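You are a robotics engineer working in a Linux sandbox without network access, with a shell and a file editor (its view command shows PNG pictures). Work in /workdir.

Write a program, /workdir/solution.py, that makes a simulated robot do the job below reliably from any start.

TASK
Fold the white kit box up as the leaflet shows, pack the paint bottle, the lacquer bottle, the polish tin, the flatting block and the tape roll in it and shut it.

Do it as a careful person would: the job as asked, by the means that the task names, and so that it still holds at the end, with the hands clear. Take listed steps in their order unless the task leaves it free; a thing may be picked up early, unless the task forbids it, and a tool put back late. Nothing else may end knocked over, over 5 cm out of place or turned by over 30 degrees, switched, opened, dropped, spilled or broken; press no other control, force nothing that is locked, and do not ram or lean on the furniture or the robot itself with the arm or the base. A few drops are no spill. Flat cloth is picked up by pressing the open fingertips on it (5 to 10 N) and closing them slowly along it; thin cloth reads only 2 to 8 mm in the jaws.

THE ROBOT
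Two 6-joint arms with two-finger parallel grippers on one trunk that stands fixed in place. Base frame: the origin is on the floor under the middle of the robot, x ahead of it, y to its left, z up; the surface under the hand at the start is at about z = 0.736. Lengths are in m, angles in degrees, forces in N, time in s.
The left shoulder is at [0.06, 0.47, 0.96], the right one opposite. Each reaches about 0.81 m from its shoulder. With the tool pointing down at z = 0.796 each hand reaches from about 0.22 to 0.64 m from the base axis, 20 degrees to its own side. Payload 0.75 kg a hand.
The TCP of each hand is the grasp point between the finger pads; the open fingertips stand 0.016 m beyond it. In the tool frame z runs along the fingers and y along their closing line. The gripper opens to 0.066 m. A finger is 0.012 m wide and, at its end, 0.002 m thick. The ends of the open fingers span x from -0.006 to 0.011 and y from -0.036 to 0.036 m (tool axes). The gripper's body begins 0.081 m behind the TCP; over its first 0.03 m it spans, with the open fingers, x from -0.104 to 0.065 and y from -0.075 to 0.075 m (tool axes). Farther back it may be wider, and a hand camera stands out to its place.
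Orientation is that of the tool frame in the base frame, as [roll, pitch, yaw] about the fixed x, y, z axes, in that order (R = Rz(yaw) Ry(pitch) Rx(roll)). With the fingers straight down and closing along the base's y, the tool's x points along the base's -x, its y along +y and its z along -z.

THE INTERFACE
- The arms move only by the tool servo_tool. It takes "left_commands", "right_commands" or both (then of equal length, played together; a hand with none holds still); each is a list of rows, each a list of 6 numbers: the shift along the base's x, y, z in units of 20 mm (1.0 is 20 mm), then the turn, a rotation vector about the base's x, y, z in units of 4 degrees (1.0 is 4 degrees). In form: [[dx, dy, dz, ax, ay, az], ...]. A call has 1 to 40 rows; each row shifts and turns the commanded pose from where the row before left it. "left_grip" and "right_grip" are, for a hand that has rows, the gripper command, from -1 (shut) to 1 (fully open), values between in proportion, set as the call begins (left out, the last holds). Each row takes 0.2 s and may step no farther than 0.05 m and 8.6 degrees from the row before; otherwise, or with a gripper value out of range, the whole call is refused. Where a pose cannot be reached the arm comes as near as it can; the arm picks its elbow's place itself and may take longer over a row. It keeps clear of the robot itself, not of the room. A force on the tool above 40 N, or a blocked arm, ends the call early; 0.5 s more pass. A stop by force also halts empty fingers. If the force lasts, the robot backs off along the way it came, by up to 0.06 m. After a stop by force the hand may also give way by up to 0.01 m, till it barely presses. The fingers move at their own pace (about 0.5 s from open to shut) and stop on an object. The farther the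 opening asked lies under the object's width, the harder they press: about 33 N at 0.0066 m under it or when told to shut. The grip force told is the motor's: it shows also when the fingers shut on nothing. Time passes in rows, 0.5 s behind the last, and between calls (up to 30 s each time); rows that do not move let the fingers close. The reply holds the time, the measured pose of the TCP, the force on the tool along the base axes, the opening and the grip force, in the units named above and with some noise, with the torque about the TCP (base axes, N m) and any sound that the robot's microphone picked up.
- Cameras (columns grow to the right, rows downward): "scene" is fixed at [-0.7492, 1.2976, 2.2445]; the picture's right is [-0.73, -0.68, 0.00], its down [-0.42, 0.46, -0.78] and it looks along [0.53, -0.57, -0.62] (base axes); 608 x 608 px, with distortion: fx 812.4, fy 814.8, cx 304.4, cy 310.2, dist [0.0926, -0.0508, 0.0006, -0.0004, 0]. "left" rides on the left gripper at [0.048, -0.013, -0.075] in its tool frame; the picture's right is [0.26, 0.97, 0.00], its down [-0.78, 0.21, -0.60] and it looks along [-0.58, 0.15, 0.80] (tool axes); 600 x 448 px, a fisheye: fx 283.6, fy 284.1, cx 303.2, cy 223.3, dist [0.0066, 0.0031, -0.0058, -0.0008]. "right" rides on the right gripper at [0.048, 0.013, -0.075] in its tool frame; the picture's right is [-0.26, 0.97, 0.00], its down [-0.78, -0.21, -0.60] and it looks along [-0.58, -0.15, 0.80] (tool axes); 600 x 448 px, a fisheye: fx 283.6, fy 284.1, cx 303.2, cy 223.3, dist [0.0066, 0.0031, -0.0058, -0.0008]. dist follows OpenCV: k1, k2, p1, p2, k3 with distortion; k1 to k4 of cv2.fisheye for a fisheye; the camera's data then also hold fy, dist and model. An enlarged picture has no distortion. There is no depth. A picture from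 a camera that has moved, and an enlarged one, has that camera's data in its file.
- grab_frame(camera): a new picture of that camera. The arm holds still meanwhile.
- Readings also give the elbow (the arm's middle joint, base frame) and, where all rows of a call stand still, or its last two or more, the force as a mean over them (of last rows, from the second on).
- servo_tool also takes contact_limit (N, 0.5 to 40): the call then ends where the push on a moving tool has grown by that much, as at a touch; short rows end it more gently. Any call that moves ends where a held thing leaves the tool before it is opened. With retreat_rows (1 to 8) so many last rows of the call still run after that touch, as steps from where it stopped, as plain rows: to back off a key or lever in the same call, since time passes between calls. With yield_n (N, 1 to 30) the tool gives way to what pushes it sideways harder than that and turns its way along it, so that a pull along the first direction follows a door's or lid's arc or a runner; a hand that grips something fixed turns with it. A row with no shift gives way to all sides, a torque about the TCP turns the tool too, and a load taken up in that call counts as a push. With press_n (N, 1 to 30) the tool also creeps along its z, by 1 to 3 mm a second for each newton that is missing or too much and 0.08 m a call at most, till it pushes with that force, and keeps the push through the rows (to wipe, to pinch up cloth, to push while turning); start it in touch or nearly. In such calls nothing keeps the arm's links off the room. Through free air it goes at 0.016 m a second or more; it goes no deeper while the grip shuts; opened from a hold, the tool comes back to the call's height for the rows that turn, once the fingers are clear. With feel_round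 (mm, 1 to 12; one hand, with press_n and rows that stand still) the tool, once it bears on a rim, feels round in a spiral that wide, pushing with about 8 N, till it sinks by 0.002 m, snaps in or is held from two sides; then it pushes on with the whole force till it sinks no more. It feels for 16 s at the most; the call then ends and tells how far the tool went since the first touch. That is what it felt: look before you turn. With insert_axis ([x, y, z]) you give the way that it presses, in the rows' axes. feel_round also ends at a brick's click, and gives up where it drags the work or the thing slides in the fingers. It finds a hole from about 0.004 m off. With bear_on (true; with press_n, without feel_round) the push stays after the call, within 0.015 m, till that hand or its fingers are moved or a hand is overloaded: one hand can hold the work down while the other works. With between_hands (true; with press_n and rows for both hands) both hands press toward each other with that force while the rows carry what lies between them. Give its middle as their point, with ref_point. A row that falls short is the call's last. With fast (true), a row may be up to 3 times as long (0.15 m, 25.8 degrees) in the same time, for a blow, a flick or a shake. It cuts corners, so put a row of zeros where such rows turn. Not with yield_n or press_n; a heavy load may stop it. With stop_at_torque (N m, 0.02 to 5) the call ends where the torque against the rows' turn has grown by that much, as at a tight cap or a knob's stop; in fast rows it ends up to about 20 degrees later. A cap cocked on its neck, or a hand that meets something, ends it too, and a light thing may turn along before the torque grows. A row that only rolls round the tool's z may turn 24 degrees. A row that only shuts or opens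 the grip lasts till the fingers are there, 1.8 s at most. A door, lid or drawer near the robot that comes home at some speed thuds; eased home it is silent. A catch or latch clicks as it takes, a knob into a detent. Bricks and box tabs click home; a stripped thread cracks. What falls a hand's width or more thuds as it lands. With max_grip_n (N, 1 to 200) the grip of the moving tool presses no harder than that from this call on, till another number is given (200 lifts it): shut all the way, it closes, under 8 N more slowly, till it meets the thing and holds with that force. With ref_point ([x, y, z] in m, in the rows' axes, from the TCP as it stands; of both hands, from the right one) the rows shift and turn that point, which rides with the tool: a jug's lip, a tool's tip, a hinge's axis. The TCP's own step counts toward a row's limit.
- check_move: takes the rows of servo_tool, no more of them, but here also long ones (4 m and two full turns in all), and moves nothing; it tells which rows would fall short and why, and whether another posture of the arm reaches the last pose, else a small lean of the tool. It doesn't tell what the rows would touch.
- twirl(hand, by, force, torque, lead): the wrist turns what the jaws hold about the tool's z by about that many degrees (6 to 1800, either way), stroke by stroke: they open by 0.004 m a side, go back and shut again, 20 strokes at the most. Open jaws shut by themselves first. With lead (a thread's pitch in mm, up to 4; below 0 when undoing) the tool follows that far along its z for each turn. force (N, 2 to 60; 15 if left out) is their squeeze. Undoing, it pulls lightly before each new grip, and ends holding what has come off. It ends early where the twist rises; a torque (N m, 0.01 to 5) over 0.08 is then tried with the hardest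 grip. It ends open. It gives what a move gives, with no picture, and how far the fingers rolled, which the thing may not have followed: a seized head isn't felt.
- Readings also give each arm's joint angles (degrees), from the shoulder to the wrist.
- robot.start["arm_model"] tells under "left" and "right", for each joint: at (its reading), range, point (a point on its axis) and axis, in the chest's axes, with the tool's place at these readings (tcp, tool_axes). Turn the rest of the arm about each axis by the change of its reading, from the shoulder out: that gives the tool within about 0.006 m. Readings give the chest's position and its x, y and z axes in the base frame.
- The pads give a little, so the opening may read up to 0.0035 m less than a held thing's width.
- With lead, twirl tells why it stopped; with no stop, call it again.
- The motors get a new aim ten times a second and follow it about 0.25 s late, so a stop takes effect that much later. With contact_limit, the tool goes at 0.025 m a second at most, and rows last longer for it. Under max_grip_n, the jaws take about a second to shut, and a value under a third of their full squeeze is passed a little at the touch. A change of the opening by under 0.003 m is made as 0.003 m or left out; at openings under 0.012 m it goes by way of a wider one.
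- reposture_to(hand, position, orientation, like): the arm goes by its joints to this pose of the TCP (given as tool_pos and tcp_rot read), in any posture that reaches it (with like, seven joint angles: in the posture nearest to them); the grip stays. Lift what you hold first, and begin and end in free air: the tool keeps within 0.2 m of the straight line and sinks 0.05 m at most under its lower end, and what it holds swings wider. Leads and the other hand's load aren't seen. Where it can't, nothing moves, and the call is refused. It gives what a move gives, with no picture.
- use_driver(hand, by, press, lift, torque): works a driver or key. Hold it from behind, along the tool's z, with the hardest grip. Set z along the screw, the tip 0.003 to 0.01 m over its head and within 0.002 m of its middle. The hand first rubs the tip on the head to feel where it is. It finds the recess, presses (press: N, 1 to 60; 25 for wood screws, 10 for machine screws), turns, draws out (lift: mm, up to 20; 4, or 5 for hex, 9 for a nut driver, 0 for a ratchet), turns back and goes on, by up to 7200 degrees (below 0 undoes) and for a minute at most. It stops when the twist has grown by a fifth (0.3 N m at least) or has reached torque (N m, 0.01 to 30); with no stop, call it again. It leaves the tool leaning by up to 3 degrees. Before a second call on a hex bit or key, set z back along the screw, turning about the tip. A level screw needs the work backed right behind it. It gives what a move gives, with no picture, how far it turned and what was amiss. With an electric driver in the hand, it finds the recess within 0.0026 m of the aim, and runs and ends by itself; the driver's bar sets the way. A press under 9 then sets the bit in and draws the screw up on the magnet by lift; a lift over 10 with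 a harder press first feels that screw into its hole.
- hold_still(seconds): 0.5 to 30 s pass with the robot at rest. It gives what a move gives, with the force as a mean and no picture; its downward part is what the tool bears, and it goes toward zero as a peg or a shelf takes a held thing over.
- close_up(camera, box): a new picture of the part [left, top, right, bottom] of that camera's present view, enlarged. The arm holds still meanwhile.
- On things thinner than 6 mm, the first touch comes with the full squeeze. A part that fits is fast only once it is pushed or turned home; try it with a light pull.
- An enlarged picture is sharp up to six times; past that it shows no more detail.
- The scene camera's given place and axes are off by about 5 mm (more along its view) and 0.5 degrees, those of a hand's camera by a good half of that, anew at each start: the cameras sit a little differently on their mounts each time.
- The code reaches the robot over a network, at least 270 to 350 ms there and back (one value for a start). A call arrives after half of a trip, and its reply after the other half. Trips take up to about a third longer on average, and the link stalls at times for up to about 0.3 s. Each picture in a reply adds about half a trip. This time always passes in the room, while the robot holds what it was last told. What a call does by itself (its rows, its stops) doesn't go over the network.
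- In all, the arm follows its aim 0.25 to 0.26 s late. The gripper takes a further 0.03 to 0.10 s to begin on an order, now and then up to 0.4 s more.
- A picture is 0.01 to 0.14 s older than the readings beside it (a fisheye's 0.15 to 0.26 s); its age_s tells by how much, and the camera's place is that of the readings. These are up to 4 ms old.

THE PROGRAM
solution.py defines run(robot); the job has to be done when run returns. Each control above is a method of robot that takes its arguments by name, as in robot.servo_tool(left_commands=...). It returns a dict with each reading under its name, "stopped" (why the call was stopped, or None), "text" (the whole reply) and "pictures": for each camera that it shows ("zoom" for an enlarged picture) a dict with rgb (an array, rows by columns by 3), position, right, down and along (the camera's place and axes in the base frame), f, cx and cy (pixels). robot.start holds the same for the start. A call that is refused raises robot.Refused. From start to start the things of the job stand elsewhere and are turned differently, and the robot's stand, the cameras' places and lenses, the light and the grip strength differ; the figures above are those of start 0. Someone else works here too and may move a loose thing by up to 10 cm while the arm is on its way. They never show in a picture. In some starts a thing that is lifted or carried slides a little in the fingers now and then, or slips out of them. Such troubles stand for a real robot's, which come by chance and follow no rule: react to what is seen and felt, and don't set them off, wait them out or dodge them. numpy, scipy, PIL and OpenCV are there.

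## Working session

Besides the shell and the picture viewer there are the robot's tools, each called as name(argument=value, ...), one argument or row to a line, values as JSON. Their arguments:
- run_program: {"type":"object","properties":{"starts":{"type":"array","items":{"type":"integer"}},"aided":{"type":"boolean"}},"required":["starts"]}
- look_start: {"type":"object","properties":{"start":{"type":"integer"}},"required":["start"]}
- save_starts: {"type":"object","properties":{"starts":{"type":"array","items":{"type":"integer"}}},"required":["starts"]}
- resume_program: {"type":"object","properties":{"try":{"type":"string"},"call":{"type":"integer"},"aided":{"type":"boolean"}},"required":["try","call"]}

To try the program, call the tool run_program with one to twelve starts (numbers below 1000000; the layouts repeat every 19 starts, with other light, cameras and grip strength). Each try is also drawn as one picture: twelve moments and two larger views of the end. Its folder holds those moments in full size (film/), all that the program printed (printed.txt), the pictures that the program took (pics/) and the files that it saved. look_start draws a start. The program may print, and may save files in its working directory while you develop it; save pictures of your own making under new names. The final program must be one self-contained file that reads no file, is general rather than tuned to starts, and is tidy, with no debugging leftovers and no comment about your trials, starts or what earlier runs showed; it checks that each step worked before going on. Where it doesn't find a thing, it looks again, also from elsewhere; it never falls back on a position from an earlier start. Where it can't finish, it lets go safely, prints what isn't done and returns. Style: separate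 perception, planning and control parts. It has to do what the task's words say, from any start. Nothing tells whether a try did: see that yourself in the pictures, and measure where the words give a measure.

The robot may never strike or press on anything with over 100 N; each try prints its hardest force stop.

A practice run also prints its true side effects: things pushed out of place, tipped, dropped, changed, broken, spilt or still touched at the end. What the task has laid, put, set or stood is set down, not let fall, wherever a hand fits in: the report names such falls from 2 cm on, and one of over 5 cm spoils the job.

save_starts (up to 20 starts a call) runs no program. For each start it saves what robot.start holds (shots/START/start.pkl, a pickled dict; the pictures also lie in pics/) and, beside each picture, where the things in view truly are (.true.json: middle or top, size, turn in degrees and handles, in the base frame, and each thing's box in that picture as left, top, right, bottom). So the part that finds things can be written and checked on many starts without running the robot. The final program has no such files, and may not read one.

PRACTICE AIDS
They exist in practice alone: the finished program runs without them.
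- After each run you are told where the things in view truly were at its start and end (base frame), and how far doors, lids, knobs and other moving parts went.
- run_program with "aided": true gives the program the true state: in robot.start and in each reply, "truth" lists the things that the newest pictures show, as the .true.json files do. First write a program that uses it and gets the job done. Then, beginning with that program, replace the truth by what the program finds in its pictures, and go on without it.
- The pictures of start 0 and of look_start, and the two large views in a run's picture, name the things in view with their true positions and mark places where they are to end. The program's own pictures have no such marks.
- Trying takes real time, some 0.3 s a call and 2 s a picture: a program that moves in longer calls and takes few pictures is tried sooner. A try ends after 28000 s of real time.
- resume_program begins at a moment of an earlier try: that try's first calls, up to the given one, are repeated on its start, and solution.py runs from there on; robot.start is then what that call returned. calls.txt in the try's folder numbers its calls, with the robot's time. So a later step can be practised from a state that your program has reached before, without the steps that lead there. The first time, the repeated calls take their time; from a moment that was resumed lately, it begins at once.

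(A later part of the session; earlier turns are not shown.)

```bash
cd /workdir && cat src/c1_fold.py
```

```text
# ============================================================== planning: what the arms can do

HAND_CORNERS = np.array([(0, 75, -100), (0, -75, -100), (-115, 24, -115), (-115, -24, -115), (62, 0, -100)])


def strain(hand, tip):
    """0 for a tip pose that the arm takes with ease, well clear of the trunk; more, the farther it is from that."""
    q = np.degrees(joints_for(hand, tip))
    beyond = (q[1] - 66, 18 - q[2], 20 - q[4], q[4] - 118, abs(q[5]) - 163, 180 - apply(tip, HAND_CORNERS)[:, 0].min())
    return sum(max(b, 0) for b in beyond)


def way_strain(hand, tips):
    rolls = [joints_for(hand, tip)[5] for tip in tips]
    return max(strain(hand, tip) for tip in tips) + 100 * (np.abs(np.diff(rolls)) > np.pi).any()


class Stop(NamedTuple):
    """A pose for the tip, and the force (N) that it is to push with there."""
    tip: np.ndarray
    push: np.ndarray = np.zeros(3)

    def placed(self, frame):
        """This stop of a frame that may be mirrored, in the base frame."""
        return Stop(frame @ self.tip * (1, np.sign(np.linalg.det(frame)), 1, 1), frame[:3, :3] @ self.push)


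def at(point, axes, contact=(0, 0, 0), push=(0, 0, 0)):
    """The stop that puts a point of the hand (contact, in tool axes from the tip) here."""
    return Stop(pose(point, axes) @ pose(-np.array(contact)), np.array(push, float))


def own_side(hand, origin):
    """A frame in which stops laid out for the right hand serve this hand."""
    return pose(origin, np.diag([1, -np.sign(SHOULDER[hand][1]), 1]))


def survey_stops(hand, shift):
    """Stops from which a hand's camera sees its half of the table."""
    stops = [at((x, -380 + shift, 290), aim((lean, 0, -1), -X)) for x, lean in ((330, -0.2), (430, 0), (510, 0.2))]
    return [stop.placed(own_side(hand, Z * ROUGH_TABLE_HEIGHT)) for stop in stops]


def rest_stop(hand):
    return at((350, -330, 170), aim((0.1, 0.15, -1), -X - Y)).placed(own_side(hand, Z * ROUGH_TABLE_HEIGHT))


def clear_height(box):
    """The height at which the fingertips pass over the box and the things."""
    return max(box.carry(EDGE_PANEL, EDGE_POINT)[:, 2].max(), box.height + 25) + 22


def calibration_stops(hand, blank):
    """Stops from which a hand's camera sees the blank, in postures like those of the work."""
    x, y, z = apply(blank.place, Y * 70)
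    frame = own_side(hand, (np.clip(x, 350, 430), np.clip(y, -60, 60) if y * SHOULDER[hand][1] > 0 else 0, z))
    return [at(point, aim((*lean, -1), under)).placed(frame) for point, lean, under in (
        ((0, -150, 150), (0.1, 0.1), -Y), ((-80, -90, 70), (0, 0.2), -Y), ((70, -110, 70), (0.1, 0.5), -Y),
        ((40, -120, 120), (-0.2, 0.3), X - Y), ((0, -20, 90), (0.15, 0.7), -Y), ((0, -150, 70), (0.1, 1.1), -Y),
        ((20, -60, 110), (0.5, 0.4), -X - Y), ((-90, -80, 90), (0.05, 0.9), -X), ((-100, -130, 110), (0, 0.1), -X))]


# ============================================================== planning: folding
# All in the box frame. The front hand works from the front wall's side, the back hand from the lid's.

FRONT, BACK = 0, 1
WALL_HEIGHT = 53.0
PRIED, RAISED = 6.5, 11.0  # the folds from which a finger gets under a panel, and under the lid
BLANK_SPOT, LID_SPOT = (405, -55, "side-"), (390, -120, "wing-")  # for folding the walls, and the lid
TRAY_Y = -40  # for packing


def hand_for(role, box):
    return "right" if (role == FRONT) == (box.side > 0) else "left"


def lookout(role, x=0.0):
    """Where a hand waits over its end of the tray and looks at it."""
    toward = 1 if role == FRONT else -1
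    return at((x, -150 * toward, 130), aim((0.1, 0.28 * toward, -1), -toward * Y))


def lid_lookout(x=0.0):
    return at((x, 345, 150), aim((0.05, -0.4, -1), -Y))


class Hold(NamedTuple):
    """A hand's shut fingertips pinning the card to the table."""
    role: int
    point: tuple
    along: tuple
    under: tuple

    def stop(self, height, force=0.0):
        return at((*self.point, height), aim(self.along, np.array(self.under)), push=-Z * force)


def drag_hold(role, blank, spot):
    """The easiest hold with which a hand slides its end of the blank to the spot."""
    y, toward = (-110, 1) if role == FRONT else (170, -1)
    places = [blank.changed((spot - blank.spot) * share).place for share in (0, 0.5, 1)]

    def cost(hold):
        tips = [hold.stop(height).placed(place).tip for place in places for height in (0, 90)]
        return way_strain(hand_for(role, blank), tips) + np.hypot(hold.along[0] - 0.1, hold.along[1] - 0.3 * toward)

    return min((Hold(role, (x, y), (lean_x, lean_y * toward, -1), (0, -toward, 0))
                for x, lean_x, lean_y in grid([0, -50], [-0.1, 0.1, 0.3, 0.5], [0.1, 0.3, 0.5, 0.7, 0.9])), key=cost)


class Leaf(NamedTuple):
    """A panel that lies flat and is raised with the inner face of one open finger."""
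    hold: Hold
    lookout: Stop
    hinge: np.ndarray  # the point of the crease in line with where the edge is pried
    out: np.ndarray  # from there to the free edge
    width: float  # the hand's opening
    under: np.ndarray
    leans: tuple  # of the fingers along the crease: to pry, to bend
    shift: np.ndarray  # from where it is pried to where it is bent
    wanted: tuple  # the least angle that will do, and the one to try for
    bends: tuple  # how far it is bent at first, and at most
    seconds: float = 8.0  # for which it is held bent

    def stop(self, axes, out, up, push=(0, 0, 0), shift=0.0):
        """The lower corner of the outer fingertip, so far out and up from the crease."""
        outward = unit(self.out)
        corner = (-6 * np.sign(axes[2, 0]), np.sign(axes[:, 1] @ outward) * self.width / 2, 0)
        return at(self.hinge + shift + outward * out + Z * up, axes, corner, push)

    def axes(self, lean, drop, twist=0.0):
        """With the outer fingertip lower than the other by drop, and twisted so that its lower corner leads."""
        return (turn(np.cross(Z, self.out), np.degrees(drop / self.width)) @ turn(np.cross(lean, self.out), twist)
                @ aim(lean - Z, self.under))

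    def pry(self, force, drop, lean_factor):
        """Stops that jam the finger against the cut edge, take it up by friction and leave it."""
        length, outward = np.linalg.norm(self.out), unit(self.out)
        stop = partial(self.stop, self.axes(self.leans[0] * lean_factor, drop, 60 * np.linalg.norm(self.leans[0])))
        jam = -force * outward
        stops = [stop(length + 11, 6), stop(length + 7, -1.5), stop(length + 7, -1.5, -3 * Z), stop(length, -1.5, jam - 5 * Z)]
        for a in (4, 8, 16, 24, 32, 45):
            push = jam * cos(a) + Z * (2 - force * sin(a)) + min(3, 0.2 * a) * (Z * cos(a) - outward * sin(a))
            stops.append(stop(length * cos(a) - 8 * min(1, a / 15) ** 0.5, length * sin(a) - 1.5, push))
        return stops + [stop(length + 12, length * 0.6)]

    def bend(self, now, angle, lean_factor):
        """Stops that push the raised panel over to this angle; the last four let it spring back."""
        length, outward = np.linalg.norm(self.out), unit(self.out)
        axes, arm = self.axes(self.leans[1] * lean_factor, 4.8), length - 12
        there = [(length + 10, 4, Z * 0)] + ([(arm, 6, Z * 0)] if now < 45 else [])
        there += [(arm * cos(a), arm * sin(a), 3 * (Z * cos(a) - outward * sin(a)))
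                  for a in np.linspace(30, angle, int(angle / 25) + 1)]
        back = [(0, arm, Z * 0), (arm * 0.7, arm, Z * 0), (length * 0.9, arm, Z * 0), (length * 0.9, 75, Z * 0)]
        return [self.stop(axes, *values, shift=self.shift) for values in there + back]


LEAVES = {
    "side+": Leaf(Hold(BACK, (-40, -5), (0.2, -0.6, -1), (0, 1, 0)), lookout(FRONT, 60), np.array([96.5, -65, 0]),
                  51 * X, 60, -Y, (0.2 * Y, 0.6 * Y), 10 * Y, (68, 77), (156, 160), 20),
    "side-": Leaf(Hold(BACK, (35, -5), (0.15, -0.7, -1), (-1, 1, 0)), lookout(FRONT, -60), np.array([-96.5, -20, 0]),
                  -51 * X, 60, -Y, (0.2 * Y, 0.2 * Y), -35 * Y, (68, 77), (148, 152), 20),
    "inner": Leaf(Hold(BACK, (0, 64), (0.1, -0.6, -1), (0, 1, 0)), at((20, -215, 130), aim((0.1, 0.2, -1), -Y)),
                  np.array([0, -133.5, 0]), -61 * Y, 50, -X, (0.02 * X, 0.02 * X), 0 * X, (6, 80), (0, 0)),
    "wing+": Leaf(Hold(FRONT, (-20, 203), (0.15, 0.7, -1), (0, -1, 0)), lid_lookout(40), np.array([92, 255, 0]),
                  42.5 * X, 50, -Y, (-0.2 * Y, -0.2 * Y), 5 * Y, (84, 90), (160, 170)),
    "wing-": Leaf(Hold(FRONT, (45, 203), (0.15, 0.7, -1), (0, -1, 0)), lid_lookout(-40), np.array([-92, 255, 0]),
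                  -42.5 * X, 50, -Y, (-0.2 * Y, -0.2 * Y), 5 * Y, (84, 90), (160, 170)),
    # The flap is creased only in part: its spring against the front wall is what keeps the lid shut.
    "flap": Leaf(Hold(FRONT, (0, 190), (0.15, 0.7, -1), (0, -1, 0)), at((-10, 400, 110), aim((0.05, -0.6, -1), -X)),
                 np.array([10, 300.4, 0]), 41.6 * Y, 50, -X, (0.1 * X, 0.1 * X), 45 * X, (42, 48), (98, 135)),
}
EAR_HOLDS = {"front": Hold(BACK, (0, 68), (0.1, -0.65, -1), (0, 1, 0)),
             "back": Hold(FRONT, (0, -68), (0.05, 0.65, -1), (0, -1, 0))}
FLOOR_HOLD = Hold(FRONT, (0, 20), (0.1, 0.5, -1), (0, -1, 0))
EAR_WIDTH, PUSH_WIDTH, STRADDLE_WIDTH, TUCK_WIDTH = 38.0, 5.0, 34.0, 32.0  # openings


def ear_ways(name):
    """Stops that sweep an ear inward, low down where that doesn't tip its side, and those that let it go."""
    s, t = 1 if name[-1] == "+" else -1, 1 if name.startswith("back") else -1
    arm = 43 - t

    def stop(a, back=0.0, height=None):
        face = np.array([-s * cos(a), -t * sin(a), 0])
        lean = np.array([0.03 * (s < 0), -t * (np.interp(a, (0, 90), (0.15, 0.4)) if s < 0 and t < 0 else 0.55), 0])
        share = np.clip((a - 60) / 50 if s < 0 else (a - 100) / 40, 0, 1)
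        under = turn(Z, s * t * np.interp(a, (105, 150), (0, 48))) @ (t * Y)
        axes = aim(lean * (1 - share) + face * 0.5 * share - Z, under)
        point = (s * (98 - arm * sin(a)), t * (83 + arm * cos(a) + back),
                 height or np.interp(a, (0, 60, 110, 150), (12, 13, 16, 10)))
        return at(point - face * (1.5 + 6 * abs(axes[:, 0] @ face)), axes, (0, s * t * EAR_WIDTH / 2, 0))

    return ([stop(a) for a in (-40, 0, 20, 40, 65, 90, 110, 125, 138, 150)],
            [stop(130), stop(110), stop(90), stop(90, 22), stop(90, 40, 75)])


PINCH_X = 58.0  # in line with a tab
LOCKED = {"front": 90, "rim": 81, "inner": 99, "side+": 89, "side-": 89, "front ear+": 90, "front ear-": 90}
FRONT_WALL_SHAPES = [dict(zip(("front", "rim", "inner"), folds)) for folds in
                     [(90, 81, 99), *grid([87], [35, 50, 65], [75, 90, 105]), *grid(range(0, 70, 8), [10, 25, 50, 80], [0, 20, 50])]]


def curled(angle, width=0.0):
    """The leading fingertip on the inner wall, when the front wall and the rim are both bent by this angle."""
    y, z = sum(length * np.array([cos(a), sin(a)])
               for length, a in ((51.2, angle), (6.8, 1.5 * angle), (37, 2 * angle), (2, 2 * angle - 90)))
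    return leading_tip(-86.5 - y, z, width)


def leading_tip(y, z, width=0.0):
    return at((PINCH_X, y, z), aim((0, 0.56, -1), -X), (0, width / 2 + 1, 0))


def front_wall_way():
    """Stops that get the shut fingers under the pried inner wall and lift it."""
    return [leading_tip(-210, 20), leading_tip(-203, 3), leading_tip(-190, 5)] + [curled(a) for a in (15, 30, 45)]


def roll_over_stages():
    """(stop, opening): one finger backs the front wall while the other wraps the inner wall round the ears."""
    stages = [(curled(55, 50), 50), (curled(75, 50), 50)]
    for outer, inner in (((-92, 32), (-57, 58)), ((-90, 27), (-56, 43)), ((-89, 23), (-59, 32)),
                         ((-89, 19), (-65, 22)), ((-92, 17), (-72, 17))):
        outer, inner = np.array([PINCH_X, *outer]), np.array([PINCH_X, *inner])
        axes = aim(np.cross(inner - outer, X), -X)
        stages.append((at((outer + inner) / 2, axes, push=-1.5 * len(stages) * Z), np.linalg.norm(inner - outer)))
    return stages


def on_rim(y, height, force=0.0):
    """The end of the shut fingers across the front wall's rim."""
    return at((-58, y, WALL_HEIGHT + height), aim((0.25, -0.6, -1), Y), push=-Z * force)


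def wall_grip():
    return at((0, -82, 28), aim((0.05, 0, -1), -X))


def on_lid(panel, y, z, back, lid, flap=0.0):
    """Where a point of the lid or its flap is at these folds."""
    box = Box((0, 0, 0), 0, 1, {"back": back, "lid": lid, "flap": flap})
    return apply(box.poses[list(PANELS).index(panel)], (0, y, z))


def flap_grip(back, lid, flap, pull=0.0):
    axes = turn(X, back + lid + flap - 90) @ aim((0.05, 0, -1), -X)
    return at(on_lid("flap", 322, 0, back, lid, flap), axes, push=pull * turn(X, back + lid) @ Y)


def pull_up_ways(flap):
    up = [flap_grip(back, lid, min(flap, most), pull)
          for back, lid, most, pull in ((8, 3, 90, 0), (25, 8, 60, 4), (50, 12, 40, 6), (65, 12, 25, 6))]
    return up, [flap_grip(45, 2, min(flap, 45)), flap_grip(30, 0, flap), flap_grip(16, 0, flap)]


HIGH_LOOKOUT = at((0, 330, 200), aim((0.05, -0.5, -1), -X))
SHUT = {"back": 88, "lid": 90}
LID_SHAPES = [{"back": back, "lid": lid} for back, lid in
              [*grid(range(10, 45, 3), [0]), *grid(range(30, 90, 7), range(10, 81, 5)), *grid([88], range(70, 97, 2))]]


def tray_stop(y, z):
    """Both open fingertips against the front wall, so that the tray can't slide."""
    return at((0, y, z), aim((0.1, 1.2, -1), -Y), (-5, 0, 0))


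def behind_lid(back, lid, lean, along, width, off=3.0):
    """One fingertip on the lid's outside, so far along it from its crease."""
    return at(on_lid("lid", 137.4 + along, -off, back, lid), aim((0.05, -lean, -1), -X), (0, -width / 2, 0))


def lid_ways(back, lid):
    """Stops that push the lid upright, and those that fold it over with a finger on either side of its crease."""
    if lid < 25:
        pushes = (back, 0, 1.3, 148), (36, 0, 1.5, 135), (55, 15, 1.2, 120), (60, 30, 1.2, 70), (62, 30, 1.2, 40)
    else:  # a lid that is creased already is pushed at its root, or its wings would meet the ears
        pushes = (back, 0, 1.5, 8), (65, 0, 1.5, 6), (80, 0, 1.5, 3)
    way = [behind_lid(max(back, b), max(lid, l), lean, along, PUSH_WIDTH) for b, l, lean, along in pushes]
    first = behind_lid(back, lid, *pushes[0][2:], PUSH_WIDTH, 16)
    straddle = [behind_lid(b, l, lean, along, STRADDLE_WIDTH)
                for b, l, lean, along in ((80, 35, 1.2, 35), (90, 45, 1.2, 37), (90, 62, 1, 37)) if l >= min(lid, 45)]
    return [first.placed(pose(Y * 60)), first] + way[1:], straddle


def tuck(lid, tilt, along=144.0, off=0.0):
    """The upper fingertip on the lid, the lower one holding the flap in so that it clears the front wall."""
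    axes = turn(X, tilt + lid - 90) @ aim((0.05, 0, -1), -X)
    return at(on_lid("lid", 137.4 + along, -1.5 - off, 90.3, lid), axes, (0, TUCK_WIDTH / 2, 0))


def flap_in_way(flap):
    """Stops that land the lower fingertip on the flap and push along the lid, which bends the flap in."""
    along, off = 151 + 24 * cos(flap), 28 - 24 * sin(flap)
    return [tuck(lid, 66, along, off) for lid in (44, 56, 66)] + [tuck(66, 66, 153, 4), tuck(66, 66, 142, 3)]


LID_DOWN_WAY = [tuck(68, 66, 141), tuck(73, 66, 141), tuck(78, 62, 141), tuck(81, 40), tuck(85, 20)]


def on_top(height, force=0.0):
    return at((0, -45, height), aim((0.1, 0.3, -1), -Y), push=-Z * force)


def angles(name, low, high, step=2.5):
    return [{name: a} for a in np.arange(low, high + 0.1, step)]
```

```bash
cd /workdir && cat src/e_job.py
```

```text
# ============================================================== the job

class Worker:
    """Moves and looks in the box's frame."""

    def __init__(self, robot):
        self.scene = Scene()
        self.mover = Mover(robot, self.scene.calibration)
        self.pinned = None  # the hold that is being kept

    @property
    def box(self):
        return self.scene.box

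    @property
    def folds(self):
        return self.scene.box.folds

    def hand(self, role):
        return hand_for(role, self.box)

    def where(self, role, across=0.0):
        """Where the tip is, or a point this far from it along the closing line."""
        return apply(inverse(self.box.place) @ self.mover.arms[self.hand(role)].tip, Y * across * self.box.side)

    def expect(self, folds=None, by=(0, 0, 0)):
        self.scene.box = self.box.changed(by, folds)

    def go(self, role, stops, width=None, **options):
        hand = self.hand(role)
        self.mover.move({hand: [stop.placed(self.box.place) for stop in stops]},
                        None if width is None else {hand: width}, **options)

    def travel(self, stops, width=None):
        """Lead the hands of these roles to their stops, over all that lies on the table."""
        if self.pinned and self.pinned.role in stops:
            self.pinned = None
        self.mover.travel({self.hand(role): stop.placed(self.box.place) for role, stop in stops.items()},
                          clear_height(self.box), width)

    def look(self, roles, *searches):
        """Follow the box with these hands' cameras, from higher up as well if need be."""
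        hands, views = [self.hand(role) for role in roles], []
        for shift in (None, pose((25, 0, 35))):
            if shift is not None:
                self.mover.move({hand: [Stop(shift @ self.mover.arms[hand].goal.tip)] for hand in hands}, free=True)
            views += [self.mover.view(hand) for hand in hands]
            if self.scene.see_box(views, searches):
                return
        raise Trouble("the box isn't seen as expected")

    def inspect(self, stops, *searches):
        self.travel(stops, FULL_OPEN)
        self.look(stops, *searches)

    def pin(self, hold, force=20.0):
        if self.pinned != hold:
            self.travel({hold.role: hold.stop(8)}, 0)
            self.go(hold.role, [hold.stop(3), hold.stop(3, force)], speed=40)
            self.pinned = hold

    def rest(self, hands):
        away = [hand for hand in hands if not is_near(self.mover.arms[hand].goal.tip, rest_stop(hand).tip)]
        if away:
            self.mover.travel({hand: rest_stop(hand) for hand in away}, clear_height(self.box))

    def withdraw(self):
        """Let go of the card, and lead both hands back along their fingers and up."""
        hands, hold, self.pinned = HANDS, self.pinned, None
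        if hold:
            hands = self.hand(1 - hold.role), self.hand(hold.role)
            self.go(hold.role, [hold.stop(3, 15)], speed=40)
        for hand in hands:
            arm = self.mover.arms[hand]
            if self.box and arm.tip[2, 3] < clear_height(self.box):
                if arm.pinching:
                    self.mover.grip(hand, max(arm.width + 8, 40))
                self.mover.move({hand: [Stop(arm.tip), Stop(pose(Z * 10) @ arm.tip @ pose(-Z * 50))]}, speed=60, free=True)
        if self.box:
            self.rest(HANDS)


class Packer(Worker):
    """Finds the blank and the things, and moves the things."""

    def survey(self, hands, shift=0):
        views = []
        for stops in zip(*(survey_stops(hand, shift) for hand in hands)):
            self.mover.travel(dict(zip(hands, stops)), ROUGH_TABLE_HEIGHT + 200)
            views += [self.mover.view(hand) for hand in hands]
        return views

    def find_all(self):
        scene = self.scene
        views = [self.mover.view(hand) for hand in HANDS] + self.survey(HANDS)
        for view in views:
            scene.see_blank(view)
        check(self.box, "the blank isn't found")
        for hand in HANDS:
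            for stop in calibration_stops(hand, self.box):
                self.mover.travel({hand: stop}, self.box.height + 60)
                scene.see_blank(self.mover.view(hand))
            self.mover.travel({hand: rest_stop(hand)}, self.box.height + 60)
            check(scene.calibration.count(hand) > 6, "too few pictures show the blank")
        for view in views:
            view.place = scene.calibration.camera(view)
        for name in KINDS:
            if not scene.see_item(name, views):
                self.search(name)
        scene.table = Table(views, scene.calibration.blanks[0], scene.items.values())

    def search(self, name):
        check(any(self.scene.see_item(name, self.survey(HANDS, shift)) for shift in (0, 190, -120)), f"the {name} isn't found")

    def hover_over(self, name, places):
        plan = plan_transfer(name, self.scene, places())
        check(plan, f"the {name} is out of reach")
        self.rest(set(HANDS) - {plan.hand})
        if not is_near(self.mover.arms[plan.hand].goal.tip, plan.way[0] @ HOVER):
            self.mover.travel({plan.hand: Stop(plan.way[0] @ HOVER)}, clear_height(self.box), FULL_OPEN)
        return plan

    def approach(self, name, places):
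        """Come down over a thing until it is seen to stay put; returns the plan for it."""
        mover, scene = self.mover, self.scene
        for _ in range(5):
            if not scene.see_item(name, [mover.view(self.hover_over(name, places).hand)], 130):
                self.search(name)
                continue
            plan, before = self.hover_over(name, places), scene.items[name].point
            mover.travel({plan.hand: Stop(plan.way[0] @ CLOSE)}, self.box.height, plan.width)
            if scene.see_item(name, [mover.view(plan.hand)], 130) and np.linalg.norm(scene.items[name].point - before) < 4:
                return plan
        raise Trouble(f"the {name} isn't where it was seen")

    def transfer(self, name, places):
        """Pick a thing up and set it down at one of the places that this function gives."""
        mover, kind = self.mover, KINDS[name]
        plan = self.approach(name, places)
        hand, way = plan.hand, [Stop(tip) for tip in plan.way]
        mover.settle(hand)
        mover.move({hand: way[:1]}, speed=50)
        held = mover.grip(hand, 0, rest=7, force=ITEM_GRIP)
        check(abs(held - kind.width) < 7, f"the {name} isn't in the fingers")
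        self.carry(hand, way)
        mover.grip(hand, held + 9)
        mover.move({hand: [Stop(plan.way[-1] @ HOVER)]}, speed=70, free=True)
        self.scene.items[name] = plan.place
        mover.grip(hand, FULL_OPEN)
        check(self.scene.see_item(name, [mover.view(hand)], 60), f"the {name} isn't seen where it was set down")

    def carry(self, hand, way):
        """Carry a thing along its way; if that is barred, set it down where it came from."""
        arm = self.mover.arms[hand]
        held = arm.width
        try:
            self.mover.move({hand: way[1:-1]}, speed=100)
        except Trouble as trouble:
            if not isinstance(trouble, Slip):
                self.mover.move({hand: arm.rest_of(way[::-1])}, speed=60)
            raise
        self.mover.move({hand: way[-1:]}, speed=50)
        check(arm.width > held - 5, "it has slipped out of the fingers")

    def clear_ground(self):
        needed = swept_ground(self.box, work_spot(self.scene.table, self.box, *BLANK_SPOT))
        for name in KINDS:
            if needed.query(outline(name, self.scene.items[name])[:, :2])[0].min() < 12:
                self.transfer(name, lambda: spare_places(name, self.scene, needed))

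    def look_into_tray(self):
        self.rest([self.hand(BACK)])
        self.inspect({FRONT: TRAY_LOOKOUT})

    def pack(self, name):
        self.look_into_tray()
        self.transfer(name, lambda: berth(name, self.box))
        check(is_packed(name, self.scene.items[name], self.box), f"the {name} lies askew")

    def check_packing(self):
        """Look at all things in the tray once more, and pack again what is out of place."""
        self.look_into_tray()
        views = [self.mover.view(self.hand(FRONT))]
        self.travel({FRONT: TRAY_LOOKOUT.placed(pose((0, 75, -30)))})
        views.append(self.mover.view(self.hand(FRONT)))
        for name in BERTHS:
            if not (self.scene.see_item(name, views, 60) and is_packed(name, self.scene.items[name], self.box)):
                self.pack(name)


class Job(Packer):
    """Folds the box and shuts it."""

    def slide(self, roles, spot):
        """Slide the box to a spot with the hands that have hold of it."""
        start, by = self.box, spot - self.box.spot
        moves = [start.changed(by * share).place @ inverse(start.place) for share in (0.25, 0.5, 0.75, 1)]
        arms = [self.mover.arms[self.hand(role)] for role in roles]
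        ends = [moves[-1] @ arm.tip for arm in arms]
        self.mover.move({arm.name: [arm.goal.placed(move) for move in moves] for arm in arms}, speed=40)
        lags = [(end - arm.tip)[:3, 3] * (X + Y) for arm, end in zip(arms, ends)]
        self.mover.move({arm.name: [arm.goal.placed(pose(lag))] for arm, lag in zip(arms, lags)}, speed=40)
        self.expect(by=by)

    def lay_out(self):
        """Bring the blank to where both hands reach all of it."""
        spot = work_spot(self.scene.table, self.box, *BLANK_SPOT)
        for _ in range(4):
            holds = [drag_hold(role, self.box, spot) for role in (FRONT, BACK)]
            self.inspect({hold.role: hold.stop(90) for hold in holds})
            if (np.abs(spot - self.box.spot) < (6, 12, 3)).all():
                return
            self.travel({hold.role: hold.stop(8) for hold in holds}, 0)
            for hold in holds:
                self.go(hold.role, [hold.stop(3), hold.stop(3, 8)], speed=40)
            self.slide((FRONT, BACK), spot)
        raise Trouble("the blank doesn't slide")

    def pry(self, name, crease):
        """Pin the card, and pry a panel off the table far enough for a finger to get under it."""
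        leaf = LEAVES[name]
        role, search = 1 - leaf.hold.role, angles(crease, 0, leaf.wanted[1] + 30)
        self.inspect({role: leaf.lookout}, search)
        self.pin(leaf.hold)
        self.look([role], search)
        for force, drop in ((11, 6.5), (13, 6.5), (12, 2.5)):  # at last, the inner finger rides on the card
            if self.folds[crease] > PRIED:
                return
            way = self.reachable(role, partial(leaf.pry, force, drop))
            self.travel({role: way[0]}, leaf.width)
            self.go(role, way[1:4], speed=30)
            for stop in way[4:-1]:  # in one sweep, the finger would lose its bite
                self.go(role, [stop], speed=30)
            self.go(role, way[-1:])
            self.inspect({role: leaf.lookout}, search)
        check(self.folds[crease] > PRIED, "the finger slips off the edge")

    def reachable(self, role, way_for):
        """The way with the least lean of the fingers that the arm reaches."""
        ways = [way_for(lean) for lean in (1, 1.5, 2, 2.5, 3)]
        return min(ways, key=lambda way: way_strain(self.hand(role), [stop.placed(self.box.place).tip for stop in way]))

    def fold_leaf(self, name):
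        """Raise a panel, and hold it bent over so that its crease sets."""
        self.pry(name, name)
        leaf = LEAVES[name]
        role, (least, best), (angle, most) = 1 - leaf.hold.role, leaf.wanted, leaf.bends
        for _ in range(3):
            if self.folds[name] > least:
                return
            way = self.reachable(role, partial(leaf.bend, self.folds[name], angle))
            self.travel({role: way[0]}, leaf.width)
            self.go(role, way[1:-4], speed=60)
            self.mover.wait(leaf.seconds)
            self.go(role, way[-4:], speed=60)
            self.expect({name: best})
            self.inspect({role: leaf.lookout}, angles(name, 0, best + 30))
            angle = min(angle + (best - self.folds[name]) * 1.3, most)
        check(self.folds[name] > least, "it springs back too far")

    def fold_ear(self, name):
        hold = EAR_HOLDS[name.split()[0]]
        role, search = 1 - hold.role, angles(name, 0, 115, 5)
        self.inspect({role: lookout(role)}, search)
        if self.pinned != hold:
            self.pin(hold)
            self.look([role], search)
        for _ in range(2):
            there, back = ear_ways(name)
            self.travel({role: there[0]}, EAR_WIDTH)
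            self.go(role, there[1:], speed=60)
            self.mover.wait(12)
            self.go(role, back)
            self.expect({name: 88})
            self.inspect({role: lookout(role)}, search)
            if self.folds[name] > 72:
                return
        raise Trouble("it springs back too far")

    def roll_front_wall(self):
        """Stand the front wall up, roll the inner wall over the ears and press its tabs home."""
        if self.folds["front"] > 10:
            self.inspect({FRONT: lookout(FRONT), BACK: lookout(BACK)}, FRONT_WALL_SHAPES)
            self.pin(LEAVES["inner"].hold)
            self.look([FRONT])
        else:
            self.pry("inner", "rim")
        stages = roll_over_stages()
        if self.folds["front"] > 70 and self.folds["inner"] > 60:
            stages = stages[3:]
            self.travel({FRONT: stages[0][0].placed(pose(Z * 35))}, FULL_OPEN)
        else:
            way = front_wall_way()
            self.travel({FRONT: way[0]}, 0)
            self.go(FRONT, way[1:], speed=60)
        self.expect(LOCKED)
        self.mover.clicks = 0
        for stop, width in stages:
            self.bear_down(stop, width)
        clicked = False
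        for _ in range(3):
            with suppress(Overload):
                self.pinch_front_wall(stages[-1][0])
                clicked = self.press_tabs_home()
            if clicked:
                break
        self.travel({BACK: lookout(BACK)})
        self.mover.grip(self.hand(FRONT), FULL_OPEN)
        self.inspect({FRONT: lookout(FRONT), BACK: lookout(BACK)}, FRONT_WALL_SHAPES)
        check(self.folds["front"] > 80 and (clicked or self.folds["rim"] + self.folds["inner"] > 165), "the tabs aren't home")
        self.expect(LOCKED)

    def bear_down(self, stop, width=None):
        """Lead the front hand down toward a stop, pressing only moderately on what bars its way."""
        short = max(self.where(FRONT)[2] - 15 - stop.tip[2, 3], 0)
        self.go(FRONT, [stop.placed(pose(Z * short))], width, speed=50)

    def pinch_front_wall(self, stop):
        """Pinch the double wall flat; each time the fingers ease, they slide farther down it."""
        hand = self.hand(FRONT)
        arm = self.mover.arms[hand]
        for width in (26, 26, 29, 29, 32, 32, 35):
            check(self.mover.grip(hand, 0) > 5, "the inner wall isn't in the fingers")
            if arm.width < 10 and self.where(FRONT)[2] < 28:
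                return
            self.mover.grip(hand, width, rest=2)
            if self.where(FRONT)[2] > 26:
                if arm.force[2] < 6:  # on letting go, the robot has eased its arm
                    arm.restart()
                self.bear_down(stop)
        raise Trouble("the inner wall doesn't fold down")

    def press_tabs_home(self):
        """Bear on the rim and work the pinch; True once both tabs have clicked."""
        hand = self.hand(FRONT)
        for shift in (-0.5, -2.5, 1.5, -0.5):
            y = self.where(FRONT)[1] + shift
            self.travel({BACK: on_rim(y, 10)})
            self.mover.settle(self.hand(BACK))
            self.go(BACK, [on_rim(y, 0), on_rim(y, 0, 20)], speed=30)
            for width in (13, 13, 18, 18):
                self.mover.grip(hand, width)
                self.mover.grip(hand, 0)
                if self.mover.clicks >= 2:
                    return True
                if self.where(BACK)[2] < WALL_HEIGHT - 7:
                    break
        return False

    def shift_tray(self):
        """Bring the lid to where both hands reach it."""
        spot = work_spot(self.scene.table, self.box, *LID_SPOT)
        self.inspect({FRONT: lookout(FRONT)})
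        self.travel({FRONT: wall_grip()}, 40)
        check(self.mover.grip(self.hand(FRONT), 0) > 4, "the front wall isn't in the fingers")
        self.slide([FRONT], spot)
        self.mover.grip(self.hand(FRONT), 40)

    def raise_back_wall(self):
        """Draw the tray back by its flap, then pull the lid up, taut, so that the back wall's crease gives."""
        search = angles("back", 0, 60)
        self.inspect({BACK: LEAVES["flap"].lookout, FRONT: lookout(FRONT)}, search)
        if self.folds["back"] > RAISED:
            return
        hand, flap = self.hand(BACK), self.folds["flap"]
        grip = flap_grip(self.folds["back"], 0, flap)
        self.travel({BACK: Stop(grip.tip @ pose(-Z * 35))}, 24)
        self.go(BACK, [grip], speed=50)
        check(self.mover.grip(hand, 0) > 1, "the flap isn't in the fingers")
        self.slide([BACK], self.box.spot + np.r_[self.box.place[:2, 1] * (TRAY_Y - self.box.spot[1] * self.box.side), 0])
        self.inspect({FRONT: lookout(FRONT)})
        self.pin(FLOOR_HOLD, 16)
        up, down = pull_up_ways(flap)
        self.expect({"back": 60})
        self.go(BACK, up, speed=80)
        self.mover.wait(8)
        self.go(BACK, down, speed=80)
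        self.mover.grip(hand, 24)
        self.go(BACK, [Stop(down[-1].tip @ pose(-Z * 45))], free=True)
        self.expect({"back": 18})
        self.inspect({FRONT: TRAY_LOOKOUT}, search)
        check(self.folds["back"] > RAISED, "the back wall lies flat again")

    def fold_lid_over(self):
        """With the tray backed by one hand, stand the back wall up and fold the lid most of the way over."""
        self.travel({FRONT: tray_stop(-125, 50)}, 60)
        self.go(FRONT, [tray_stop(-100, 38), tray_stop(-89, 38)], speed=50)
        way, straddle = lid_ways(self.folds["back"], self.folds["lid"])
        self.travel({BACK: way[0]}, PUSH_WIDTH)
        self.expect({"back": 90, "lid": 0})
        self.go(BACK, way[1:], speed=60)
        self.go(BACK, straddle[:1], STRADDLE_WIDTH, speed=60)
        self.go(BACK, straddle[1:], speed=40)
        self.expect({"lid": 58})
        self.go(FRONT, [tray_stop(-135, 40), tray_stop(-145, 150)], free=True)

    def tuck_flap_in(self):
        """Push the flap in and lead the lid down; the tray ends against the finger behind its back wall."""
        way = flap_in_way(self.folds["flap"])
        self.travel({FRONT: way[0]}, TUCK_WIDTH)
        for stops in (way[1:], LID_DOWN_WAY):
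            self.expect(by=np.r_[self.box.place[:2, 1] * (self.where(BACK, STRADDLE_WIDTH / 2)[1] - 88), 0])
            self.go(FRONT, stops, speed=50)
        self.expect(SHUT)

    def lid_angle(self, lookouts):
        self.inspect(lookouts, LID_SHAPES)
        return self.folds["back"] + self.folds["lid"]

    def shut(self):
        front, both = {FRONT: lookout(FRONT)}, {role: lookout(role) for role in (FRONT, BACK)}
        if self.lid_angle(front | {BACK: HIGH_LOOKOUT}) < 168:
            self.fold_lid_over()
            for _ in range(3):
                self.tuck_flap_in()
                if self.lid_angle(front) > 168:
                    break
            check(self.lid_angle(both) > 168, "the flap isn't in")
        self.travel({FRONT: on_top(75)}, 0)
        self.go(FRONT, [on_top(WALL_HEIGHT + 1)], speed=30, rest=3)
        check(self.lid_angle(both) > 175, "the lid doesn't stay down")

    def steps(self):
        ears = [f"{end} ear{sign}" for end in ("front", "back") for sign in "-+"]
        return [("find the blank and the things", self.find_all), ("make room", self.clear_ground),
                ("lay the blank out", self.lay_out),
                *((f"fold {name}", partial(self.fold_leaf, name)) for name in ("side+", "side-")),
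                *((f"fold {name}", partial(self.fold_ear, name)) for name in ears),
                ("lock the front wall", self.roll_front_wall), ("shift the tray", self.shift_tray),
                *((f"fold {name}", partial(self.fold_leaf, name)) for name in ("wing+", "wing-", "flap")),
                ("raise the back wall", self.raise_back_wall),
                *((f"pack the {name}", partial(self.pack, name)) for name in BERTHS),
                ("check the packing", self.check_packing), ("shut the lid", self.shut)]

    def attempt(self, title, step):
        for _ in range(4):
            try:
                step()
                return True
            except Trouble as trouble:
                print(f"{title}: {trouble}")
                with suppress(Trouble):
                    self.withdraw()
        return False


def run(robot):
    job = Job(robot)
    steps = job.steps()
    while steps and job.attempt(*steps[0]):
        steps.pop(0)
    with suppress(Trouble):
        job.withdraw()
    print("Not done: " + ", ".join(title for title, _ in steps) if steps else "The box is folded, packed and shut.")
```

```bash
cd /workdir && cat src/d_control.py src/b1_box.py
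```

```text
# ============================================================== control

GIVE = np.radians([0.3, 0.48, 0.25, 0, 0, 0])  # a joint's lag for each N m of its motor
STIFFNESS = np.array([130, 265, 227, 100, 150, 50])  # N m a radian, against what the tip touches
LAG_RISING = np.radians([0.1, 0.95, 0.38, 0.1, 0.1, 0.1])  # how far a joint trails its aim
LAG_FALLING = np.radians([0.1, 1.5, 0.42, 0.1, 0.1, 0.1])


class Arm:
    """What is known of one arm: readings, the last command, and how both differ from the truth."""

    def __init__(self, name, reply, calibration):
        self.name, self.calibration = name, calibration
        self.read(reply)
        self.command = forward(name, self.q - sag(name, self.q))
        self.lead = np.zeros(6)
        self.planned = self.q.copy()
        self.goal = Stop(self.tip)
        self.doubt = 1.0  # of the command

    def read(self, reply):
        get = lambda key: np.array(reply[f"{self.name}_{key}"], float)
        axes = Rotation.from_euler("xyz", get("tcp_rot"), degrees=True).as_matrix()
        self.reading = pose(get("tool_pos") * 1000, axes) @ TIP
        self.q = joints_for(self.name, self.reading)
        self.force = get("mean force" if f"{self.name}_mean force" in reply else "ft_force")
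        self.width = float(get("width")) * 1000
        self.pinching = self.width > 1 and get("grip_force") > 4

    @property
    def tip(self):
        return self.calibration.tip(self.name, self.q)

    def solve(self, tip):
        """The joint readings at which the tip truly has this pose."""
        q = joints_for(self.name, tip)
        for _ in range(2):
            q = joints_for(self.name, tip @ inverse(self.calibration.tip(self.name, q)) @ forward(self.name, q))
        return q

    def learn_drift(self):
        """In free air, the motors' torque tells where their aim really lies."""
        _, points, axes = chain(self.name, self.q)
        lag = -GIVE * (np.cross(axes, points[4] - points) @ self.force) / 1000
        self.lead[1:3] = lag[1:3]
        self.command = blend(self.command, forward(self.name, self.q + self.lead - sag(self.name, self.q)), self.doubt)
        self.doubt = max(0.3, self.doubt / 2)
        self.planned = self.q.copy()

    def restart(self):
        """After a stop, the robot takes its commands from where it stands."""
        self.command, self.goal, self.planned, self.doubt = self.reading, Stop(self.tip), self.q.copy(), 1.0

    def rest_of(self, way):
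        return way[np.argmin([np.linalg.norm(gap(self.tip, stop.tip)[0]) for stop in way]):]

    def command_for(self, tip, push):
        """The pose to command so that the tip, held back by friction, arrives here and pushes with this force."""
        q = self.solve(tip)
        _, points, axes = chain(self.name, q)
        q = q + np.cross(axes, tip[:3, 3] - points) @ push / 1000 / STIFFNESS
        step = q - self.planned
        share = np.clip(np.abs(step) / np.radians(0.1), 0, 1)
        self.lead += share * (np.where(step > 0, LAG_RISING, -LAG_FALLING) - self.lead)
        self.planned = q
        margin = np.radians(0.5)
        return forward(self.name, np.clip(q + self.lead - sag(self.name, q), JOINT_LOW + margin, JOINT_HIGH - margin))


class Trouble(Exception):
    """A move was cut short, or a check failed."""


class Slip(Trouble):
    """Something has left the fingers."""


class Overload(Trouble):
    """The tool has met too much resistance."""


def check(condition, complaint):
    if not condition:
        raise Trouble(complaint)


class Mover:
    """Turns stops into servo rows, and keeps the readings."""

    def __init__(self, robot, calibration):
        self.robot = robot
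        self.arms = {hand: Arm(hand, robot.start, calibration) for hand in HANDS}
        self.clicks = 0

    def move(self, ways=None, widths=None, speed=120.0, rest=1, free=False, **options):
        """Lead each hand through its stops, in step with the other one; free says that they end in free air."""
        ways, widths = ways or {}, widths or {}
        carrying = any(self.arms[hand].pinching for hand in ways.keys() - widths.keys())
        pressing = {hand: [arm.goal] for hand, arm in self.arms.items() if hand not in ways and arm.goal.push.any()}
        for last_try in (carrying, False, True):
            try:
                self.play(ways, widths, speed, rest, **options)
                break
            except Slip:  # card that is only pushed may leave the fingers without harm
                if last_try:
                    raise
                if pressing:
                    self.play(pressing, {}, 40, 1)
                ways = {hand: self.arms[hand].rest_of(way) for hand, way in ways.items()}
        for hand in ways if free else []:
            self.arms[hand].learn_drift()

    def play(self, ways, widths, speed, rest, **options):
        rows = []
        for k in range(max(map(len, ways.values()), default=0)):
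            rows += self.leg({hand: way[k] for hand, way in ways.items() if k < len(way)}, speed)
        rows += [{}] * rest
        for hand, width in widths.items():
            options[f"{hand}_grip"] = float(np.clip(2 * width / FULL_OPEN - 1, -1, 1))
        for k in range(0, len(rows), 40):
            commands = {f"{hand}_commands": [row.get(hand, [0.0] * 6) for row in rows[k:k + 40]] for hand in ways | widths}
            try:
                self.take(self.robot.servo_tool(**commands, **options))
            except self.robot.Refused as refusal:
                self.stopped(str(refusal))

    def leg(self, stops, speed):
        starts = {hand: self.arms[hand].goal for hand in stops}
        count = steps_for([gap(starts[hand].tip, stop.tip) for hand, stop in stops.items()], speed * 0.2, 6.5)
        rows = []
        for share in np.arange(1, count + 1) / count:
            rows += self.rows_to({hand: self.arms[hand].command_for(blend(starts[hand].tip, stop.tip, share),
                                                                    starts[hand].push * (1 - share) + stop.push * share)
                                  for hand, stop in stops.items()})
        for hand, stop in stops.items():
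            self.arms[hand].goal = stop
        return rows

    def rows_to(self, commands):
        to_tcp = inverse(TIP)
        gaps = {hand: gap(self.arms[hand].command @ to_tcp, command @ to_tcp) for hand, command in commands.items()}
        count = steps_for(gaps.values(), 49, 8.5)
        for hand, command in commands.items():
            self.arms[hand].command = command
        return [{hand: (np.r_[shift / 20, np.degrees(spin) / 4] / count).tolist()
                 for hand, (shift, spin) in gaps.items()}] * count

    def take(self, reply):
        self.clicks += reply["text"].count("click")
        for arm in self.arms.values():
            arm.read(reply)
        if reply["stopped"]:
            self.stopped(reply["stopped"])

    def stopped(self, reason):
        for arm in self.arms.values():
            arm.restart()
        raise (Slip if "left the tool" in reason else Overload if "force" in reason else Trouble)(reason)

    def wait(self, seconds):
        self.take(self.robot.hold_still(seconds=seconds))

    def grip(self, hand, width, rest=4, force=200.0):
        """Set the opening with the arm at rest; returns the opening reached."""
        if self.arms[hand].pinching:
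            self.arms[hand].doubt = 1.0
        self.move(widths={hand: width}, rest=rest, max_grip_n=force)
        return self.arms[hand].width

    def settle(self, hand):
        arm = self.arms[hand]
        for _ in range(2):
            if np.linalg.norm(gap(arm.tip, arm.goal.tip)[0]) > 2:
                self.move({hand: [arm.goal]}, free=True)

    def travel(self, stops, height, width=None):
        """Lead hands up to a height, across with all joints turning evenly, and down to their stops."""
        def raised(tip):
            return pose(Z * max(height - tip[2, 3], 0)) @ tip

        low = [hand for hand in stops if self.arms[hand].goal.tip[2, 3] < height - 3]
        if low:
            self.move({hand: [Stop(self.arms[hand].tip), Stop(raised(self.arms[hand].tip))] for hand in low}, free=True)
        ways = {}
        for hand, stop in stops.items():
            a, b = joints_for(hand, self.arms[hand].goal.tip), joints_for(hand, raised(stop.tip))
            between = np.linspace(a, b, int(np.degrees(np.abs(b - a).max()) / 25) + 2)[1:-1]
            ways[hand] = [Stop(raised(forward(hand, q))) for q in between] + [Stop(raised(stop.tip)), stop]
        self.move(ways, {hand: width for hand in stops if width is not None}, speed=160, free=True)

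    def view(self, hand):
        view = View(self.robot.grab_frame(camera=hand)["pictures"][hand], hand, self.arms[hand].q)
        view.place = self.arms[hand].calibration.camera(view)
        return view


def steps_for(gaps, length, degrees):
    return int(max(max(np.linalg.norm(shift) / length, np.degrees(np.linalg.norm(spin)) / degrees) for shift, spin in gaps)) + 1




# ============================================================== box model
# Box frame: x across the base, y from the front wall toward the lid, z up from the card's middle plane.
# A panel is given as it lies in the flat blank; "+" and "-" name the panels at positive and negative x.

CARD = 3.0


def mirrored(half):
    return half + [(-x, y) for x, y in reversed(half)]


def make_panels():
    """name: (parent, a point on the crease, the crease's axis, outline)."""
    panels = {
        "base": (None, None, None, mirrored([(96.5, -86.5), (96.5, 86.5)])),
        "front": ("base", (0, -86.5), -X, mirrored([(98, -137.7), (98, -86.5)])),
        "rim": ("front", (0, -137.7), -X, mirrored([(93.7, -144.5), (94, -137.7)])),
        "inner": ("rim", (0, -144.5), -X, mirrored([(36, -194.5), (37.5, -197.5), (69.5, -197.5), (71, -194.5),
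                                                    (90.5, -194.5), (93.7, -144.5)])),
        "back": ("base", (0, 86.5), X, mirrored([(96.5, 86.5), (96.5, 137.4)])),
        "lid": ("back", (0, 137.4), X, mirrored([(92, 137.4), (92, 300.4)])),
        "flap": ("lid", (0, 300.4), X, mirrored([(86.7, 300.4), (75.5, 342)])),
    }
    for s, sign in ((1, "+"), (-1, "-")):
        outlines = {
            "side": ("base", (96.5, 0), -s * Y, [(96.5, -83.5), (147.3, -83.5), (147.3, 83.5), (96.5, 83.5)]),
            "front ear": ("side" + sign, (0, -83), -X,
                          [(99.8, -144.3), (135.5, -144.3), (145.3, -124.5), (145.3, -83), (99.8, -83)]),
            "back ear": ("side" + sign, (0, 83), X,
                         [(99.8, 83), (145.5, 83), (145.5, 121), (135.5, 140.3), (99.8, 140.3)]),
            "wing": ("lid", (92, 0), -s * Y, [(92, 143.3), (100, 144), (108, 149), (117, 159), (126, 173),
                                              (134.5, 190), (134.5, 277), (92, 293)]),
        }
        for name, (parent, point, axis, outline) in outlines.items():
            panels[name + sign] = (parent, (s * point[0], point[1]), axis, [(s * x, y) for x, y in outline][::s])
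    return {n: (parent, None if p is None else np.r_[p, 0.0], axis, np.array(outline, float))
            for n, (parent, p, axis, outline) in panels.items()}


PANELS = make_panels()
SLOTS = [np.array([(36, -83.3), (36, -79), (71, -79), (71, -83.3)]) - (shift, 0) for shift in (0, 107)]
PATTERN_CORNER, PATTERN_CELL = np.array([-150.0, -200.0]), 0.25


def make_pattern():
    """A raster of the blank that holds each panel's number, and -1 off the card."""
    pattern = np.full((2200, 1200), -1, np.int8)
    for number, outline in list(enumerate(p[3] for p in PANELS.values())) + [(-1, slot) for slot in SLOTS]:
        cv2.fillPoly(pattern, [np.round((outline - PATTERN_CORNER) / PATTERN_CELL).astype(np.int32)], number)
    return pattern


PATTERN = make_pattern()


def panel_at(points):
    cells = np.clip((points[..., :2] - PATTERN_CORNER) / PATTERN_CELL + 0.5, 0, (1199, 2199)).astype(int)
    return PATTERN[cells[..., 1], cells[..., 0]]


def make_edges(spacing=4.0):
    """Points along all edges: panel number, point, outward normal, and face (1 or -1 at a cut, 0 at a crease)."""
    edges = []
    for number, outline in list(enumerate(p[3] for p in PANELS.values())) + [(0, slot) for slot in SLOTS]:
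        for a, b in zip(outline, np.roll(outline, -1, axis=0)):
            count = int(np.linalg.norm(b - a) / spacing)
            normal = np.cross(unit(np.r_[b - a, 0]), Z)
            for share in (np.arange(count) + 0.5) / count if count > 1 else []:
                point = np.r_[a + (b - a) * share, 0]
                neighbour = panel_at(point + normal * 0.8)
                faces = (1, -1) if neighbour < 0 else (0,) if neighbour < number else ()
                edges += [(number, point + Z * face * CARD / 2, normal, face) for face in faces]
    return [np.array(column) for column in zip(*edges)]


EDGE_PANEL, EDGE_POINT, EDGE_NORMAL, EDGE_FACE = make_edges()


class Box:
    """Where the box lies and how far each crease is folded (degrees).

    With side -1 the lid lies to the right and the frame is mirrored, so x still points away from the robot.
    """

    def __init__(self, spot, height, side, folds=None):
        self.spot, self.height, self.side = np.array(spot, float), height, side  # spot: x, y, yaw
        self.folds = dict.fromkeys(PANELS, 0.0) | (folds or {})
        self.tucked = self.folds["back"] + self.folds["lid"] > 168
        self.place = pose((spot[0], spot[1], height), turn(Z, spot[2]) * (1, side, 1))

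    def changed(self, by=(0, 0, 0), folds=None):
        return Box(self.spot + by, self.height, self.side, self.folds | (folds or {}))

    @cached_property
    def poses(self):
        """For each panel, the transform from the flat blank to the base frame."""
        poses = {}
        for name, (parent, point, axis, _) in PANELS.items():
            fold = 92 if name == "flap" and self.tucked else self.folds[name]
            poses[name] = self.place if parent is None else poses[parent] @ about(point, axis, fold)
        return np.array(list(poses.values()))

    def carry(self, panels, points):
        return np.einsum("nij,nj->ni", self.poses[panels, :3, :3], points) + self.poses[panels, :3, 3]

    def depth(self, eye, points):
        """How far from the eye the line of sight through each point first meets card."""
        eyes = np.einsum("kji,kj->ki", self.poses[:, :3, :3], eye - self.poses[:, :3, 3])[:, None]
        rays = unit(points - eye) @ self.poses[:, :3, :3]
        lengths = -eyes[..., 2] / (rays[..., 2] + 1e-12)
        met = panel_at(eyes + rays * lengths[..., None]) == np.arange(len(PANELS))[:, None]
        return np.where(met & (lengths > 0), lengths, np.inf).min(axis=0)

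    def edges(self, eye, band=1.5):
        """The edge points that show as a step from white to dark, with this wide a band on either side.

        Returns their panels, their places and the directions toward the dark side.
        """
        points = self.carry(EDGE_PANEL, EDGE_POINT)
        normals = self.carry(EDGE_PANEL, EDGE_POINT + EDGE_NORMAL) - points
        ups, rays = self.poses[EDGE_PANEL, :3, 2], unit(points - eye)
        faces = ups * EDGE_FACE[:, None]
        cut_width = -dot(normals, rays) * CARD * (EDGE_FACE != 0)
        darkward = unit(np.cross(np.cross(ups, normals), rays))
        darkward *= np.sign(dot(darkward, np.where(cut_width[:, None] > 0, -faces, normals)))[:, None]
        points = points + darkward * (EDGE_FACE == 0)[:, None] * CARD / 2
        dark = cut_width > band * 0.8
        wrapped = np.array([name.startswith("front ear") for name in PANELS]) & (self.folds["rim"] > 70)
        kept = np.flatnonzero((dark | (dot(faces, rays) <= 0)) & ~wrapped[EDGE_PANEL])
        points, step = points[kept], darkward[kept] * (band + 1)
        shown = ((self.depth(eye, points) > np.linalg.norm(points - eye, axis=1) - 4)
                 & np.isfinite(self.depth(eye, points - step)) & (dark[kept] | np.isinf(self.depth(eye, points + step))))
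        return EDGE_PANEL[kept[shown]], points[shown], darkward[kept[shown]]
```

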